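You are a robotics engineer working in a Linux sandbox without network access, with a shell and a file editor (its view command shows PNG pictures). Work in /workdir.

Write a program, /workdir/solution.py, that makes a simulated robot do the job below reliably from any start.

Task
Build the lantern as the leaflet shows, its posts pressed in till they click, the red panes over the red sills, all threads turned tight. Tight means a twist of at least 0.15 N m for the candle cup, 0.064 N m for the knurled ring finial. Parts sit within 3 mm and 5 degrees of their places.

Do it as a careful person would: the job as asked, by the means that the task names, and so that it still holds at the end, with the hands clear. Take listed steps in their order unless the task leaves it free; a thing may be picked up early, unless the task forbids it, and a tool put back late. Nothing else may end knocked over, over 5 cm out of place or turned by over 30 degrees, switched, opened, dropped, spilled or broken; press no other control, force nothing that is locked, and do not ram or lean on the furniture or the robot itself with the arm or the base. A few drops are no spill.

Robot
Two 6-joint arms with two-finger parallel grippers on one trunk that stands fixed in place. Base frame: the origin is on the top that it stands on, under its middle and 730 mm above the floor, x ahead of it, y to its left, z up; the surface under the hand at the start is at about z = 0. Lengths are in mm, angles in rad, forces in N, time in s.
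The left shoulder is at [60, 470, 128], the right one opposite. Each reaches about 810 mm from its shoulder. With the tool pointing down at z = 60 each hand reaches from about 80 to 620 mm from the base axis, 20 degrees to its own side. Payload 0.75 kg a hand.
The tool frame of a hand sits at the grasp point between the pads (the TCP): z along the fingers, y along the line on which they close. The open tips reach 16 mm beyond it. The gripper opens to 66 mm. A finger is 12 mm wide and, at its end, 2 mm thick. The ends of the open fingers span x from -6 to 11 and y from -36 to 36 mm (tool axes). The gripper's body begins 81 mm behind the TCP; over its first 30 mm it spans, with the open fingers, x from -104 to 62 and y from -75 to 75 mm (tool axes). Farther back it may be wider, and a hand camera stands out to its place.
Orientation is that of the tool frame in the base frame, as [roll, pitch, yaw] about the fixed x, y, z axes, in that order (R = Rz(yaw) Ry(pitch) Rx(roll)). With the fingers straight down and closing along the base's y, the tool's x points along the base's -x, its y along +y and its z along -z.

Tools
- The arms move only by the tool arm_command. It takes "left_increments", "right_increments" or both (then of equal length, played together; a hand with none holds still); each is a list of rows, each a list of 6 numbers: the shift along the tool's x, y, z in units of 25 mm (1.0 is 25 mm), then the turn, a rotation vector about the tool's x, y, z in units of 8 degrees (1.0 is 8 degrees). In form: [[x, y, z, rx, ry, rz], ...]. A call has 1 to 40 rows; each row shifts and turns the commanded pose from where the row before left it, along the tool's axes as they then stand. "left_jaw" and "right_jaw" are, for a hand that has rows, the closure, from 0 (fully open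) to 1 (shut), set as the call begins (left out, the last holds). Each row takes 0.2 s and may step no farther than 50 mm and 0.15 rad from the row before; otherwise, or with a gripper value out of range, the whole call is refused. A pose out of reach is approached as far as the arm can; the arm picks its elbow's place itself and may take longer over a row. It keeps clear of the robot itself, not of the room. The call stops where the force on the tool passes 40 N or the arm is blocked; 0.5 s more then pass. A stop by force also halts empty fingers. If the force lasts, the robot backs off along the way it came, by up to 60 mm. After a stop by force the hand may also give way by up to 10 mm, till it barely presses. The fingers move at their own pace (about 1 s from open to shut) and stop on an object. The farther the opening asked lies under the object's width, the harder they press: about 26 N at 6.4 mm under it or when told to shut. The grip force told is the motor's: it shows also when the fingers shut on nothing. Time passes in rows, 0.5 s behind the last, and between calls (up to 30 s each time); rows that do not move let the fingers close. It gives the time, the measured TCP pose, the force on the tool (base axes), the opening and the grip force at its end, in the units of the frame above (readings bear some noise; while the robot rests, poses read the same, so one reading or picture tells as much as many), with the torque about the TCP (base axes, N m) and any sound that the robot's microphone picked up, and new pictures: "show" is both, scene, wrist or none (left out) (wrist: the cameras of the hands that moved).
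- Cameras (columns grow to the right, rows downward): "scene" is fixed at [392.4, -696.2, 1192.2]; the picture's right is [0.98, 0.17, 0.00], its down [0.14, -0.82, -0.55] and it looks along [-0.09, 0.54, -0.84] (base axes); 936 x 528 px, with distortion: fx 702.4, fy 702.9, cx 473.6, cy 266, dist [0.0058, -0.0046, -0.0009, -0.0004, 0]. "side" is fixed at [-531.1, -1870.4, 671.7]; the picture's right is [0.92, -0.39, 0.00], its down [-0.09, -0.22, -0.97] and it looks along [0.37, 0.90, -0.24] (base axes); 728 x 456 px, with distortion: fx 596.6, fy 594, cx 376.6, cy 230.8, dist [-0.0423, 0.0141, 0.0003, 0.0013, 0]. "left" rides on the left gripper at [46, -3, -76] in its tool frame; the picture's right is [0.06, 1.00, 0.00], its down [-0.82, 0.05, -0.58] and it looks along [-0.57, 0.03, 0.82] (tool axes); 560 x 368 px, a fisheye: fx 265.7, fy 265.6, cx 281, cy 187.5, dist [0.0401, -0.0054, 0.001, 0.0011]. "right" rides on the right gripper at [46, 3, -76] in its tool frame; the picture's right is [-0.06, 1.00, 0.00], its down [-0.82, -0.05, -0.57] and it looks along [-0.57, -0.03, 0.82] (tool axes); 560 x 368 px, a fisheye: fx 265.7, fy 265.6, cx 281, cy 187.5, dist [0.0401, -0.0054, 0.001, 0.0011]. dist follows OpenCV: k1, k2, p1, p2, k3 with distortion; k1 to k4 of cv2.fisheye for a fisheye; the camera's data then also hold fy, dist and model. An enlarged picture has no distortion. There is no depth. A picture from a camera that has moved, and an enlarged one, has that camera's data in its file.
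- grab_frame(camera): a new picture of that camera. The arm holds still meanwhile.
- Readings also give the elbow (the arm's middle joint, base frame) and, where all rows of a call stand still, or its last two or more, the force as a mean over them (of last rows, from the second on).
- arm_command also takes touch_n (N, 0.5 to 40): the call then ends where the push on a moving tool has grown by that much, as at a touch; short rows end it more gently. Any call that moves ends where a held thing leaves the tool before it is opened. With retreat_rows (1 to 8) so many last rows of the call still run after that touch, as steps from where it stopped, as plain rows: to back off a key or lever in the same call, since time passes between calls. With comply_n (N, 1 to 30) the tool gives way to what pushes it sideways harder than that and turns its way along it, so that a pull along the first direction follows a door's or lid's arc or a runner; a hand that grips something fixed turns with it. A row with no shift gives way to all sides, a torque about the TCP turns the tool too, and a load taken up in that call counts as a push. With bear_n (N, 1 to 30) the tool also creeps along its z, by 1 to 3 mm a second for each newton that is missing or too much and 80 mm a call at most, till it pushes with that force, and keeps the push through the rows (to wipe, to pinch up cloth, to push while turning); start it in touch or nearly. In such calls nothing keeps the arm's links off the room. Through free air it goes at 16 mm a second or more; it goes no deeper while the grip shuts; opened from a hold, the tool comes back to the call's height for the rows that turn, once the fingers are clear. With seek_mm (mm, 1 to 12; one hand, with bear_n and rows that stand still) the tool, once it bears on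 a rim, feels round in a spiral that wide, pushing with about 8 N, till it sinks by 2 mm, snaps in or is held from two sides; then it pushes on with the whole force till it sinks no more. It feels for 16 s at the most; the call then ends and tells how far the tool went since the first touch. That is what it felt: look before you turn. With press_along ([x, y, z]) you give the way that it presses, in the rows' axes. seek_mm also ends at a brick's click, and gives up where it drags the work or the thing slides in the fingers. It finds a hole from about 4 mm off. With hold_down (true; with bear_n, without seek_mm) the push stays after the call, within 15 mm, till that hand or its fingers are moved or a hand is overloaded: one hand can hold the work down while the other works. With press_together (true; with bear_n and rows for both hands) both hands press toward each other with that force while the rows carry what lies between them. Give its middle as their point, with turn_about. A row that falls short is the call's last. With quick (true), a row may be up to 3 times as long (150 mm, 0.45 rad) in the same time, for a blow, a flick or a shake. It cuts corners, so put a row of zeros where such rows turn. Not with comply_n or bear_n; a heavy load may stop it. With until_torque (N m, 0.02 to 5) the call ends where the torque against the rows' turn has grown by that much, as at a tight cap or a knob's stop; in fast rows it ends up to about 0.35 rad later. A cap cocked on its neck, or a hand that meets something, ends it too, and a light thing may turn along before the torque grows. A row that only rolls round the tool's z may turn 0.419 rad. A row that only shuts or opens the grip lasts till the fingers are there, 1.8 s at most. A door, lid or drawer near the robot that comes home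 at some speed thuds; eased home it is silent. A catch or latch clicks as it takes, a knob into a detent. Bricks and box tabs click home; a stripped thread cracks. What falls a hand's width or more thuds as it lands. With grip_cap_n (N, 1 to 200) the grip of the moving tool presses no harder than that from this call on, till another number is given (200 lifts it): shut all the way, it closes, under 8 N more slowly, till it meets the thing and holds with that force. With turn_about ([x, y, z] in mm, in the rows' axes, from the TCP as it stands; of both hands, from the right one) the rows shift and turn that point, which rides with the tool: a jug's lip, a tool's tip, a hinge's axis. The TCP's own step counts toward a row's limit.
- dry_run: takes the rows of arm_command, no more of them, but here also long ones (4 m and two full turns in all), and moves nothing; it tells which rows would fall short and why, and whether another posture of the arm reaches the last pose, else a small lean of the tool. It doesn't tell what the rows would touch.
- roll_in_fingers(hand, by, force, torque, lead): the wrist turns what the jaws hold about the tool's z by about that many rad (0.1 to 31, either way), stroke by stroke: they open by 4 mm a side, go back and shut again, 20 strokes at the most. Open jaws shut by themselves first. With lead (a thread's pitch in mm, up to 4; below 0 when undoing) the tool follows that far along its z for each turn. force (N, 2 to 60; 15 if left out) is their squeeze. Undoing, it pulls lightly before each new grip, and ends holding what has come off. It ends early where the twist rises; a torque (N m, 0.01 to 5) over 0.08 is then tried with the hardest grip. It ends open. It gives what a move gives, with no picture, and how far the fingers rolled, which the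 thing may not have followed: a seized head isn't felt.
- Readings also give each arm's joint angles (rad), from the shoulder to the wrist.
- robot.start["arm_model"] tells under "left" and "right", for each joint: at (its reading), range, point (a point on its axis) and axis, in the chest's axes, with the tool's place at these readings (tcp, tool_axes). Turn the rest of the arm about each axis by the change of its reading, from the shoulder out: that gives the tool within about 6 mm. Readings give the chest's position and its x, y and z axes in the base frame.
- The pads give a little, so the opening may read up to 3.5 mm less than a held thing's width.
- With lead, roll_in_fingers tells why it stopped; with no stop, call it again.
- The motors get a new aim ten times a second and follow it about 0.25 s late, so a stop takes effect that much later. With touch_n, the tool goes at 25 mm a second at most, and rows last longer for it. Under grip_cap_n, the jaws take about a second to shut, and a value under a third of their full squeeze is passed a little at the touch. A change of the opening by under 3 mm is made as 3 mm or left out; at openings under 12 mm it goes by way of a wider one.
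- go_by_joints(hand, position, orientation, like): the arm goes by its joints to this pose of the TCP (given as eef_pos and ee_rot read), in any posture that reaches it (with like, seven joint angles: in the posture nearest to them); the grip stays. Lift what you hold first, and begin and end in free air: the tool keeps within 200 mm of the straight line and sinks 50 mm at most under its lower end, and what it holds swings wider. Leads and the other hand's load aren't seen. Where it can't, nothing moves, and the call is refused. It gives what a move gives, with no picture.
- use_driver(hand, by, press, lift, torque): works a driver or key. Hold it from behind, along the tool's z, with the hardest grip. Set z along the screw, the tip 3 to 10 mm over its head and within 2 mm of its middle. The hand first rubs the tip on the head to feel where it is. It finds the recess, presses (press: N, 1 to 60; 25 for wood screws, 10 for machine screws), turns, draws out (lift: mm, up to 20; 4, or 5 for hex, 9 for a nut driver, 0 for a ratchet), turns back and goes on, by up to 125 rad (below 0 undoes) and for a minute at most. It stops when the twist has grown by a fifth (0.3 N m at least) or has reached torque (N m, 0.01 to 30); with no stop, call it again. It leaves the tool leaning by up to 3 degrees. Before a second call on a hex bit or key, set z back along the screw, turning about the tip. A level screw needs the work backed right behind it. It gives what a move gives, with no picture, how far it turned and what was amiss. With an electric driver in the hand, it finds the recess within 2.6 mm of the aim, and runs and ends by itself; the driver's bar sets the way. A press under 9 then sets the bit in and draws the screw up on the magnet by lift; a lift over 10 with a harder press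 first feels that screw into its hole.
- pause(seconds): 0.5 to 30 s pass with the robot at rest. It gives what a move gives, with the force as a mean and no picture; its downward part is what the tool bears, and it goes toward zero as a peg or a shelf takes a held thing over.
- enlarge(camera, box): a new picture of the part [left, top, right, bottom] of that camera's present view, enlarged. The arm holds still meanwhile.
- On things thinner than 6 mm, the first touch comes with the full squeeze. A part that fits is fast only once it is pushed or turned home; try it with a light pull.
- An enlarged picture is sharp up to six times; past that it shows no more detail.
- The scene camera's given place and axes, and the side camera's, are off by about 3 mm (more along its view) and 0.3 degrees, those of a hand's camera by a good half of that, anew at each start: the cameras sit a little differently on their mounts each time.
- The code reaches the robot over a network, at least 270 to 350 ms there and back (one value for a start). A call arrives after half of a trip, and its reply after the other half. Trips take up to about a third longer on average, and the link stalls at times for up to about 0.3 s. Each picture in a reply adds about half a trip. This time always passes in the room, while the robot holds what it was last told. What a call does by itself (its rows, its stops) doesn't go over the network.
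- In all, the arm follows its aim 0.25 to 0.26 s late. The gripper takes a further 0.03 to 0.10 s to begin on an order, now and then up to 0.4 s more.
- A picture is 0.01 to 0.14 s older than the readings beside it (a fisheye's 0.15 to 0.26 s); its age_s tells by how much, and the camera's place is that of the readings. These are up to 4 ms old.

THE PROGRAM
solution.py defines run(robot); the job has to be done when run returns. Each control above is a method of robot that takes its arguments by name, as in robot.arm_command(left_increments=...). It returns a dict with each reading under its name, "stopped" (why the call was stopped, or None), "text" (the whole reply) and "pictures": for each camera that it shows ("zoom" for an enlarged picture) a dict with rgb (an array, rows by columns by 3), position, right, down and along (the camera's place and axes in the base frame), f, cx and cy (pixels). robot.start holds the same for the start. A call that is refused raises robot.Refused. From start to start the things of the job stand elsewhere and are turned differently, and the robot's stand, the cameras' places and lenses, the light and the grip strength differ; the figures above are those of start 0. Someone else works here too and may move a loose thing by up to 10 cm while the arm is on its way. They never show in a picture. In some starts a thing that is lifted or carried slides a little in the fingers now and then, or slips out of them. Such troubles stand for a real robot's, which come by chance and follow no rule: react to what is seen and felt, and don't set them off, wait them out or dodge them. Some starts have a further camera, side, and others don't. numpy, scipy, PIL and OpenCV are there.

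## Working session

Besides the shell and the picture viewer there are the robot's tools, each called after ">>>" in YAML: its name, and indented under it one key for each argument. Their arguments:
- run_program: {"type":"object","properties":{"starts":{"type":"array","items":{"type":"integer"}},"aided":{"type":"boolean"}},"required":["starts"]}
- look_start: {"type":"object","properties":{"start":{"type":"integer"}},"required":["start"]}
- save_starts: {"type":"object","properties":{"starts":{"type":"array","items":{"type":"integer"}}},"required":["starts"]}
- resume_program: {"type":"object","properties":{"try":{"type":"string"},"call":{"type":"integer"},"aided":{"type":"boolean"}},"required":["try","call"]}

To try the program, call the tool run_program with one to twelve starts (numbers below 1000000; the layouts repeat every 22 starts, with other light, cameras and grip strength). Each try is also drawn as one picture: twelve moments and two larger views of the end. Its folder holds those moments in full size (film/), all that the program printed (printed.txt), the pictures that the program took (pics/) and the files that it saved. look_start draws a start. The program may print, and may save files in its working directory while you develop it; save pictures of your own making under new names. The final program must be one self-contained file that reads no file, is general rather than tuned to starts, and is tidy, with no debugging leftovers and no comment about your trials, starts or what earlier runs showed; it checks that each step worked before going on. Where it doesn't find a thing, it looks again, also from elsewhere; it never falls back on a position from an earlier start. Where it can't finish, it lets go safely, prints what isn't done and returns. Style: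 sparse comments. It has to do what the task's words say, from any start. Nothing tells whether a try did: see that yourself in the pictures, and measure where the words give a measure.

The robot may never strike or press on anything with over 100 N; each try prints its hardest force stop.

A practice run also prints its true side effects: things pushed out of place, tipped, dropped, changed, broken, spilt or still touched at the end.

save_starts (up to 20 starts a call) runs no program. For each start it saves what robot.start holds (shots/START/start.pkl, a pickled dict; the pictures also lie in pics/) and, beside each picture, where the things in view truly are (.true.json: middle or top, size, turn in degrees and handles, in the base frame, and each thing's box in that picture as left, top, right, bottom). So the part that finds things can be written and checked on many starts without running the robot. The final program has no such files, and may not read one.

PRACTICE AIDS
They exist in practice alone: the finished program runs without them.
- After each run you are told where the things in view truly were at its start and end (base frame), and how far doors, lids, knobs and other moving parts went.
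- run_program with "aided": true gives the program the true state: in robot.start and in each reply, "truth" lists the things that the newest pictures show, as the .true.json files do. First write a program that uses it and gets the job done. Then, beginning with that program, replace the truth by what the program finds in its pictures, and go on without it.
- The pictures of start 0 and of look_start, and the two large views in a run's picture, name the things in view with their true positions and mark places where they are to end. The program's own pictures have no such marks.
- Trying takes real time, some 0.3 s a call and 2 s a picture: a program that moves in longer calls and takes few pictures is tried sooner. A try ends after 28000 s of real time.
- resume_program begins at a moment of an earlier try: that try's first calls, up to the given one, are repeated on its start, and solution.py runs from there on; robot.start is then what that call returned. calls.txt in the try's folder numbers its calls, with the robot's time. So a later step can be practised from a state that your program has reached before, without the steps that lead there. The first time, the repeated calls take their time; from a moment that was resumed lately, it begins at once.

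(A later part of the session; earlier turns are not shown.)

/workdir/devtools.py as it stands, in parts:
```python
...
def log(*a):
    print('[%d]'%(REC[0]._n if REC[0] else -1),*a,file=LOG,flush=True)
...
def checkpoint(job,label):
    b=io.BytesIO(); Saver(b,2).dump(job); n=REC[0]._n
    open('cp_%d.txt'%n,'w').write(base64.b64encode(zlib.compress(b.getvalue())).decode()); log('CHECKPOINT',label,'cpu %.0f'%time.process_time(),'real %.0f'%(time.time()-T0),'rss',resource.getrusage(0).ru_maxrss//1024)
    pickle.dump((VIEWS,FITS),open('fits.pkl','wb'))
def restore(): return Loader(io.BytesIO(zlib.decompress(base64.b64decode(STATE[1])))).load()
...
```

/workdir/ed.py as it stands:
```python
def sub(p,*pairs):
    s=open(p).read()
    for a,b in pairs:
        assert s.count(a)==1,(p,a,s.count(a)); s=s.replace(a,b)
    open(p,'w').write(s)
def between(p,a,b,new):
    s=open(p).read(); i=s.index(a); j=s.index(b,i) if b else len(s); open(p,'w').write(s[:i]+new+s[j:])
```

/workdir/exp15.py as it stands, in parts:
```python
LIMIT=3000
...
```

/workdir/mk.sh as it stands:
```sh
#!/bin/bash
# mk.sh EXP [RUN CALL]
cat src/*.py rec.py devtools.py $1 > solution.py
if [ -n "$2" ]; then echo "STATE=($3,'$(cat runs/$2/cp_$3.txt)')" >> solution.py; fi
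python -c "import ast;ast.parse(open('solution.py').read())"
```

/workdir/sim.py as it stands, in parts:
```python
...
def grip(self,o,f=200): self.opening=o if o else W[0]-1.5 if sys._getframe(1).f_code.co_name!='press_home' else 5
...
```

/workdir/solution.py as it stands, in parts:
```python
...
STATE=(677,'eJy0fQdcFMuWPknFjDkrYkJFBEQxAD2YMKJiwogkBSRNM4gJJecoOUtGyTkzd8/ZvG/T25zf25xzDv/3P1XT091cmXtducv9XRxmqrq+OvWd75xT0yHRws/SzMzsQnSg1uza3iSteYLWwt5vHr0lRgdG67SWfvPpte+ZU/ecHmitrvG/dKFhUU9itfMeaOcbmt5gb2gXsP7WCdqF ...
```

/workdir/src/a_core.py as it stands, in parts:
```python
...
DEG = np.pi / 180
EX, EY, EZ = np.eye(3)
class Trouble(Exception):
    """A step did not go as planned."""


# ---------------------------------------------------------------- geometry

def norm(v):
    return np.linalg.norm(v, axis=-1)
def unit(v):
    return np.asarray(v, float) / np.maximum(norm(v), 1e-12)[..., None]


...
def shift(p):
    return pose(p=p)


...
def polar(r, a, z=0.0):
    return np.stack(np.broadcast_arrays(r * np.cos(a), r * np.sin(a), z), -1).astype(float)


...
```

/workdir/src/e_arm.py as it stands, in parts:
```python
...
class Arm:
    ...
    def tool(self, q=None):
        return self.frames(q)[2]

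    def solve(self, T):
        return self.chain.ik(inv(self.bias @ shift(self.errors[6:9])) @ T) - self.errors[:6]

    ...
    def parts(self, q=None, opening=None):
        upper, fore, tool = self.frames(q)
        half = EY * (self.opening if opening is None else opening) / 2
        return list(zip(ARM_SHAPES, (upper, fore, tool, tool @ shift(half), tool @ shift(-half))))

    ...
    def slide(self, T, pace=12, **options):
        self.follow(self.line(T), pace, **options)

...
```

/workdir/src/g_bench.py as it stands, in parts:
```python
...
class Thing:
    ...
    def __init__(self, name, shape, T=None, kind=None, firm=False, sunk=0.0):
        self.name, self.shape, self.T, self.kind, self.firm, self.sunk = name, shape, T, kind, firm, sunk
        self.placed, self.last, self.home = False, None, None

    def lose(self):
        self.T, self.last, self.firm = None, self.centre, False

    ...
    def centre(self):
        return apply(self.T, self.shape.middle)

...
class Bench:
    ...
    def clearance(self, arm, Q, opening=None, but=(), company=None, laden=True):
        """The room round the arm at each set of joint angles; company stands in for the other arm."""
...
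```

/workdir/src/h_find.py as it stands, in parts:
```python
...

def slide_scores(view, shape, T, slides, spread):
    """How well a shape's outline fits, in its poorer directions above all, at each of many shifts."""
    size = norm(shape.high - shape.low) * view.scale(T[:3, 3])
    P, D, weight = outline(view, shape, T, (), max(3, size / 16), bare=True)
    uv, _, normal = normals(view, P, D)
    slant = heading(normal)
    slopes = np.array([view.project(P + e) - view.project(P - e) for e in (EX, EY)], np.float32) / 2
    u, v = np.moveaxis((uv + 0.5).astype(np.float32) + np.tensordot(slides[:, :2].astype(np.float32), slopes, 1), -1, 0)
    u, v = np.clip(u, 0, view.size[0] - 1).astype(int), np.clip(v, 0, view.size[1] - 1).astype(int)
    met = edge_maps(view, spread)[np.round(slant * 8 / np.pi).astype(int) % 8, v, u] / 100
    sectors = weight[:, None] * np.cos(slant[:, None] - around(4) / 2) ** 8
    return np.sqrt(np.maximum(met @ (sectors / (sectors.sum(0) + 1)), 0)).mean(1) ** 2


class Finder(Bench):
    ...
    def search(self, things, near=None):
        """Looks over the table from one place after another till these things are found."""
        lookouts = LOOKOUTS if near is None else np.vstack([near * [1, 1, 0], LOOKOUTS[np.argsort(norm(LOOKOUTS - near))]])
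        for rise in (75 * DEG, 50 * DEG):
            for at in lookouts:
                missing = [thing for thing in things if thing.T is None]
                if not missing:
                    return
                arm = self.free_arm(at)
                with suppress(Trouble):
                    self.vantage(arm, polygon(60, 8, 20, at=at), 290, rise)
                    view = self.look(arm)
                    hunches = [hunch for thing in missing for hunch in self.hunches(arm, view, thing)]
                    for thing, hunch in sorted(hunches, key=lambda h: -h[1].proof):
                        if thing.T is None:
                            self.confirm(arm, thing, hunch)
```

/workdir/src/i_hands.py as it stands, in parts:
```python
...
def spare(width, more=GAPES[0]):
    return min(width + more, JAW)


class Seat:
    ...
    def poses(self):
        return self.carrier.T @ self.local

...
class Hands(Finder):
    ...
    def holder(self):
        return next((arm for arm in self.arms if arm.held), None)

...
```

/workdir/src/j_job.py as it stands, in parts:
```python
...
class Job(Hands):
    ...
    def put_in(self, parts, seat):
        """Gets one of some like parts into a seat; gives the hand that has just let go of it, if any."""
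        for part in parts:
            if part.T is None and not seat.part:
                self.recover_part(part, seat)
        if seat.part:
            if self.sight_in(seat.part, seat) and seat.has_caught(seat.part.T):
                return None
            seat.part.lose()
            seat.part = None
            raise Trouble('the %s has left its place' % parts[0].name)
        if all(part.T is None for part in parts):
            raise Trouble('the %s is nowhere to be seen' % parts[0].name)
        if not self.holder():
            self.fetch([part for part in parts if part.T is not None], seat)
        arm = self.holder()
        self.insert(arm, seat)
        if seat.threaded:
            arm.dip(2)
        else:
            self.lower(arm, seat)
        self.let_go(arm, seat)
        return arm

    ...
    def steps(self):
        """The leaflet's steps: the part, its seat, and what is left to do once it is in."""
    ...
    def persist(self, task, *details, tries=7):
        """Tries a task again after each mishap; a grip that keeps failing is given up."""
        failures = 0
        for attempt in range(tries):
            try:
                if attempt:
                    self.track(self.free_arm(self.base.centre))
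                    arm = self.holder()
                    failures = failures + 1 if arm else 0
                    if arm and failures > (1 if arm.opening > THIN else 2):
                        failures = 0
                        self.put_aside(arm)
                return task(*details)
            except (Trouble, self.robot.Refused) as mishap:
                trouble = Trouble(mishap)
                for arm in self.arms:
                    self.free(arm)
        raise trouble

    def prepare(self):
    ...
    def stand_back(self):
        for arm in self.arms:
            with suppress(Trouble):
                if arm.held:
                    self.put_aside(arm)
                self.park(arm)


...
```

```bash
cd /workdir && for d in runs/020_*; do echo $d $(grep CHECKPOINT $d/log.txt | tail -1) $(stat -c %y $d/log.txt | cut -c12-19); done; grep CHECKPOINT runs/020_start67/log.txt; grep -n "slipped" runs/0{17,18,19,20}_*/log.txt | awk -F: '{print $1,$3}' | sort -u | head -40
```

```text
runs/020_start52 [796] CHECKPOINT finial cpu 297 real 4570 rss 220 06:22:41
runs/020_start55 [893] CHECKPOINT finial cpu 198 real 5899 rss 217 06:45:57
runs/020_start58 [778] CHECKPOINT finial cpu 289 real 4698 rss 216 06:25:45
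runs/020_start59 [913] CHECKPOINT finial cpu 181 real 6197 rss 213 06:49:53
runs/020_start60 [845] CHECKPOINT finial cpu 244 real 6094 rss 212 06:48:40
runs/020_start61 [915] CHECKPOINT finial cpu 372 real 6479 rss 226 06:55:00
runs/020_start63 [868] CHECKPOINT finial cpu 183 real 5994 rss 212 06:46:58
runs/020_start64 [951] CHECKPOINT finial cpu 248 real 6806 rss 221 07:00:53
runs/020_start67 [877] CHECKPOINT finial cpu 202 real 6106 rss 218 06:49:22
runs/020_start69 [861] CHECKPOINT finial cpu 191 real 6063 rss 221 06:47:38
runs/020_start72 [1122] CHECKPOINT finial cpu 301 real 7257 rss 223 07:08:04
runs/020_start73 [941] CHECKPOINT finial cpu 191 real 6118 rss 222 06:48:34
[56] CHECKPOINT survey cpu 78 real 500 rss 189
[180] CHECKPOINT candle cup cpu 88 real 1475 rss 218
[210] CHECKPOINT candle cpu 93 real 1615 rss 218
[240] CHECKPOINT post cpu 98 real 1794 rss 218
[288] CHECKPOINT post cpu 104 real 2012 rss 218
[326] CHECKPOINT post cpu 110 real 2182 rss 218
[358] CHECKPOINT post cpu 116 real 2337 rss 218
[395] CHECKPOINT post cpu 121 real 2497 rss 218
[431] CHECKPOINT post cpu 126 real 2652 rss 218
[462] CHECKPOINT red pane cpu 131 real 2799 rss 218
[490] CHECKPOINT brass pane cpu 137 real 2932 rss 218
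[515] CHECKPOINT red pane cpu 141 real 3052 rss 218
[546] CHECKPOINT brass pane cpu 148 real 3246 rss 218
[575] CHECKPOINT red pane cpu 155 real 3436 rss 218
[645] CHECKPOINT brass pane cpu 163 real 3741 rss 218
[669] CHECKPOINT crown ring cpu 168 real 3851 rss 218
[695] CHECKPOINT dome cpu 173 real 3973 rss 218
[877] CHECKPOINT finial cpu 202 real 6106 rss 218
```

```bash
cd /workdir && grep -c "slip" runs/0{17,18,19,20}_*/log.txt | grep -v ":0"; cat runs/020_*/printed.txt | cut -c1-400; cat runs/018_*/printed.txt | cut -c1-300; grep -n "thud" runs/0{12,13,16,17,18,19,20}_*/log.txt | cut -c1-150| head -40; cat o1.txt | tail -n +5
```

```text
FAILED ['finial'] 17 722:finial is not where it was; 735:finial is not where it was; 748:finial is not where it was; 759:finial is not where it was; 770:finial is not where it was; 781:finial is not where it was; 792:finial is not where it was
OK [] 17 
FAILED ['finial'] 17 696:right arm was stopped in row 3 (right hand): force on tool passed its limit at 40 N (readings are from after stop); commanded pose is now measured one; 705:finial cannot be seen at its place; 726:finial is not where it was; 739:finial is not where it was; 752:finial is not where it was; 763:finial is not where it was; 774:finial is not where it was
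OK [] 17 48:candle cup is not where it was
OK [] 17 742:finial does not screw down; 746:finial is not where it was
OK [] 17 93:left arm was stopped in row 5 (left hand): held thing left tool; commanded pose is now measured one; 619:right arm was stopped in row 7 (right hand): held thing left tool; commanded pose is now measured one
OK [] 17 
OK [] 17 
OK [] 17 701:finial is not where it was
OK [] 17 
OK [] 17 178:candle cup does not go in; 325:no clear way for right arm; 840:brass pane does not sit in its place
OK [] 17 751:finial is not where it was; 766:finial is not where it was
OK [] 16 790:finial is not where it was
increments': rows[:count].tolist()}, **options))
              ~~~~~~~~~~~~~~~~~~~~~~^^^^^^^^^^^^^^^^^^^^^^^^^^^^^^^^^^^^^^^^^^^^^^^^^^^^^^^^^^^^^^^^^
  File "solution.py", line 1990, in g
    if t-T0>LIMIT: raise TimeoutError('time')
                   ^^^^^^^^^^^^^^^^^^^^^^^^^^
TimeoutError: time

OK [] 17 
FAILED ['finial'] 17 992:finial cannot be seen at its place; 1004:finial cannot be seen at its place; 1026:finial cannot be seen at its place; 1037:finial cannot be seen at its place; 1061:finial cannot be seen at its place; 1072:finial cannot be seen at its place
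OK [] 16 232:candle cup does not sit in its place; 258:candle cup is not where it was; 282:candle cup is not where it was; 308:candle cup is not where it was
increments': rows[:count].tolist()}, **options))
              ~~~~~~~~~~~~~~~~~~~~~~^^^^^^^^^^^^^^^^^^^^^^^^^^^^^^^^^^^^^^^^^^^^^^^^^^^^^^^^^^^^^^^^^
  File "solution.py", line 1990, in g
    if t-T0>LIMIT: raise TimeoutError('time')
                   ^^^^^^^^^^^^^^^^^^^^^^^^^^
TimeoutError: time

FAILED ['finial'] 17 804:finial cannot be seen at its place; 822:finial cannot be seen at its place; 841:left arm was stopped in row 6 (left hand): held thing left tool; commanded pose is now measured one; 918:finial is nowhere to be seen; 1004:finial is nowhere to be seen; 1082:finial is nowhere to
FAILED ['finial'] 17 758:no way to grip finial; 761:no way to grip finial; 764:no way to grip finial; 765:no way to grip finial; 766:no way to grip finial; 767:no way to grip finial
OK [] 16 
increments': rows[:count].tolist()}, **options))
              ~~~~~~~~~~~~~~~~~~~~~~^^^^^^^^^^^^^^^^^^^^^^^^^^^^^^^^^^^^^^^^^^^^^^^^^^^^^^^^^^^^^^^^^
  File "solution.py", line 1990, in g
    if t-T0>LIMIT: raise TimeoutError('time')
                   ^^^^^^^^^^^^^^^^^^^^^^^^^^
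TimeoutError: time

FAILED ['finial'] 17 300:candle is not where it was; 891:finial cannot be seen at its place; 903:finial cannot be seen at its place; 987:finial is nowhere to be seen; 1055:finial is nowhere to be seen; 1130:finial is nowhere to be seen; 1205:finial is nowhere to be seen
OK [] 16 
increments': rows[:count].tolist()}, **options))
              ~~~~~~~~~~~~~~~~~~~~~~^^^^^^^^^^^^^^^^^^^^^^^^^^^^^^^^^^^^^^^^^^^^^^^^^^^^^^^^^^^^^^^^^
  File "solution.py", line 1990, in g
    if t-T0>LIMIT: raise TimeoutError('time')
                   ^^^^^^^^^^^^^^^^^^^^^^^^^^
TimeoutError: time

OK [] 16 253:candle is not where it was; 393:left arm was stopped in row 7 (left hand): held thing left tool; commanded pose is now measured one; 881:crown ring cannot be put in as it is held; 885:crown ring cannot be put in as it is held; 905:left arm was stopped in row 7 (left hand): held thing le
increments': rows[:count].tolist()}, **options))
              ~~~~~~~~~~~~~~~~~~~~~~^^^^^^^^^^^^^^^^^^^^^^^^^^^^^^^^^^^^^^^^^^^^^^^^^^^^^^^^^^^^^^^^^
  File "solution.py", line 1990, in g
    if t-T0>LIMIT: raise TimeoutError('time')
                   ^^^^^^^^^^^^^^^^^^^^^^^^^^
TimeoutError: time

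FAILED ['candle', 'brass pane'] 13 249:right arm fell short; 257:right arm fell short; 263:right arm fell short; 269:right arm fell short; 275:right arm fell short; 281:right arm fell short; 674:right arm cannot reach there; 676:brass pane cannot be put in as it is held; 766:right arm cannot reach t
FAILED ['candle cup'] 17 47:no way to grip candle cup; 48:no way to grip candle cup; 49:no way to grip candle cup; 50:no way to grip candle cup; 51:no way to grip candle cup; 52:no way to grip candle cup
```

```bash
cd /workdir; ps aux | grep sim.py | head; cat o1.txt | tail -n +5; grep -n "held thing left" runs/0{12,13,16,17,18,19,20}_*/log.txt | grep '!!' | cut -c1-60
```

```text
agent    20067  0.0  0.0   7696  3264 ?        S    12:16   0:00 timeout 1500 python sim.py 0 1 2 3 4 5 6 7 8 9 10 11 12 13 14 15 16 17 18 19 20 21
agent    20206  0.0  0.0   4320  2652 ?        S    12:20   0:00 grep sim.py
 4 l90 @[130. -60.  14.  -0.] 46s|l10....... (l0/4.8)|r50....|l20...|l20...|l20...|l20...|l20...|l20...|l40.... v0|l60.... v11|r30.... v0|r50.... v6|r30.... v0|r50.... v6|l0...|l20...|r80....... (l30/2.4) (l20 [ 0.3 -0.4 -2.1]) 77s
runs/016_start21/log.txt:441:[359]    !! left stopped: stopp
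runs/017_start31/log.txt:201:[148]    !! left stopped: stopp
runs/018_start38/log.txt:1390:[841]    !! left stopped: stop
runs/018_start45/log.txt:1476:[910]    !! right stopped: sto
runs/018_start47/log.txt:582:[393]    !! left stopped: stopp
runs/018_start47/log.txt:1366:[905]    !! left stopped: stop
runs/020_start61/log.txt:201:[93]    !! left stopped: stoppe
runs/020_start61/log.txt:1061:[619]    !! right stopped: sto
```

```bash
cd /workdir && export OMP_NUM_THREADS=1 OPENBLAS_NUM_THREADS=1; python - <<'E'
from ed import *
sub('src/g_bench.py',("self.placed, self.last, self.home = False, None, None","self.placed, self.last, self.home, self.searches = False, None, None, 0"),
("self.T, self.last, self.firm = None, self.centre, False","self.T, self.last, self.firm, self.searches = None, self.centre, False, 0"))
sub('src/h_find.py',('''        for rise in (75 * DEG, 50 * DEG):
            for at in lookouts:
''','''        rounds = min(thing.searches for thing in things)
        for rise in RISES[rounds:rounds + 2]:
            for thing in things:
                thing.searches += 1
            for at in lookouts:
'''),("\n\n\ndef slide_scores","\nRISES = np.array([75, 50, 62]) * DEG\n\n\ndef slide_scores"))
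E
cat > exp16.py <<'E'

STOP=99; LIMIT=6000
_sills=Job.sort_sills
Job.sort_sills=lambda s:_sills(s) if s.first_red is None else None
_mount=Job.mount; MIS=[]; DROP=[]
def mount(s,*a):
    try: return _mount(s,*a)
    except Trouble as e: MIS.append('%d:%s'%(REC[0]._n,str(e).replace('the ','')[:40])); raise
Job.mount=mount
def tell(name):
    r=REC[0].grab_frame(camera='scene')
    log('TRUTH',[(t['name'],np.round(t['centre']).tolist(),t.get('tilt')) for t in r.get('truth',[]) if name in t['name']])
_fetch=Job.fetch
def fetch(s,parts,seat):
    _fetch(s,parts,seat)
    if DROP:
        DROP.pop(); arm=s.holder(); far=s.rng.choice([0,25,60]); name=arm.held.name.split()[-1]
        way=unit((seat.poses[0][:3,3]-arm.held.centre)*[1,1,0]+polar(60,s.rng.uniform(0,7)))
        T=shift(way*(far+4)+EZ*far*.6)@arm.tool()
        if s.clearance(arm,arm.solve(T))[0]<3: T=shift(EZ*far*.6+way*4)@arm.tool()
        with suppress(Trouble): arm.slide(T)
        log('DROP',arm.held.name,far,arm.held.centre.round())
        arm.grip(spare(arm.opening,10))
        try: arm.grip(0)
        finally: tell(name)
Job.fetch=fetch
def body(robot):
    failed=[]
    if STATE: j=restore()
    else:
        j=Job(robot); j.done=0; j.loose=[]; j.ready_finial=j.ready_cup=dict; j.prepare(); j.rng=np.random.default_rng(int(abs(robot.start['left_eef_pos'][0])*10))
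        checkpoint(j,'survey')
    try:
        for k,step in enumerate(j.steps()):
            if j.done<=k<14 and k>1:
                log('STEP',k,step[0])
                DROP[:]=[1]*(k in (4,6,7,9,11,12,13))
                try: j.persist(j.mount,*step,tries=5)
                except Trouble as e:
                    failed.append(step[0]); log('FAILED',step[0],e); j.stand_back()
                    if len(failed)>1 or step[0] in ('post','crown ring','dome'): break
                j.done=k+1; checkpoint(j,step[0])
        j.stand_back()
    finally: print('FAILED' if failed else 'OK',failed,j.done,'; '.join(MIS))
E
./mk.sh exp16.py; sed -n 1,400p o1.txt | tail -n +6
```

```text
(no output)
```

```bash
cd /workdir && export OMP_NUM_THREADS=1 OPENBLAS_NUM_THREADS=1; python - <<'E'
from ed import *
sub('src/g_bench.py',("self.placed, self.last, self.home, self.searches = False, None, None, 0","self.placed, self.last, self.home = False, None, None"),
("self.T, self.last, self.firm, self.searches = None, self.centre, False, 0","self.T, self.last, self.firm = None, self.centre, False"))
sub('src/h_find.py',('''        rounds = min(thing.searches for thing in things)
        for rise in RISES[rounds:rounds + 2]:
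            for thing in things:
                thing.searches += 1
            for at in lookouts:
''','''        for rise in (75 * DEG, 50 * DEG):
            for at in lookouts:
'''),("\nRISES = np.array([75, 50, 62]) * DEG\n\n\ndef slide_scores","\n\n\ndef slide_scores"))
sub('src/a_core.py',('''    """A step did not go as planned."""
''','''    """A step did not go as planned."""


class Missing(Trouble):
    """A search all over the table has not turned a part up."""
'''))
sub('src/j_job.py',("raise Trouble('the %s is nowhere to be seen' % parts[0].name)","raise Missing('the %s is nowhere to be seen' % parts[0].name)"),
('''        failures = 0
        for attempt in range(tries):
            try:
                if attempt:
''','''        failures, mishaps = 0, []
        while len(mishaps) < tries and sum(isinstance(mishap, Missing) for mishap in mishaps) < 2:
            try:
                if mishaps:
'''),
('''                trouble = Trouble(mishap)
''','''                mishaps.append(mishap)
'''),("        raise trouble\n","        raise Trouble(mishaps[-1])\n"))
E
./mk.sh exp16.py; cp -r src old/src025
```

```text
(no output)
```

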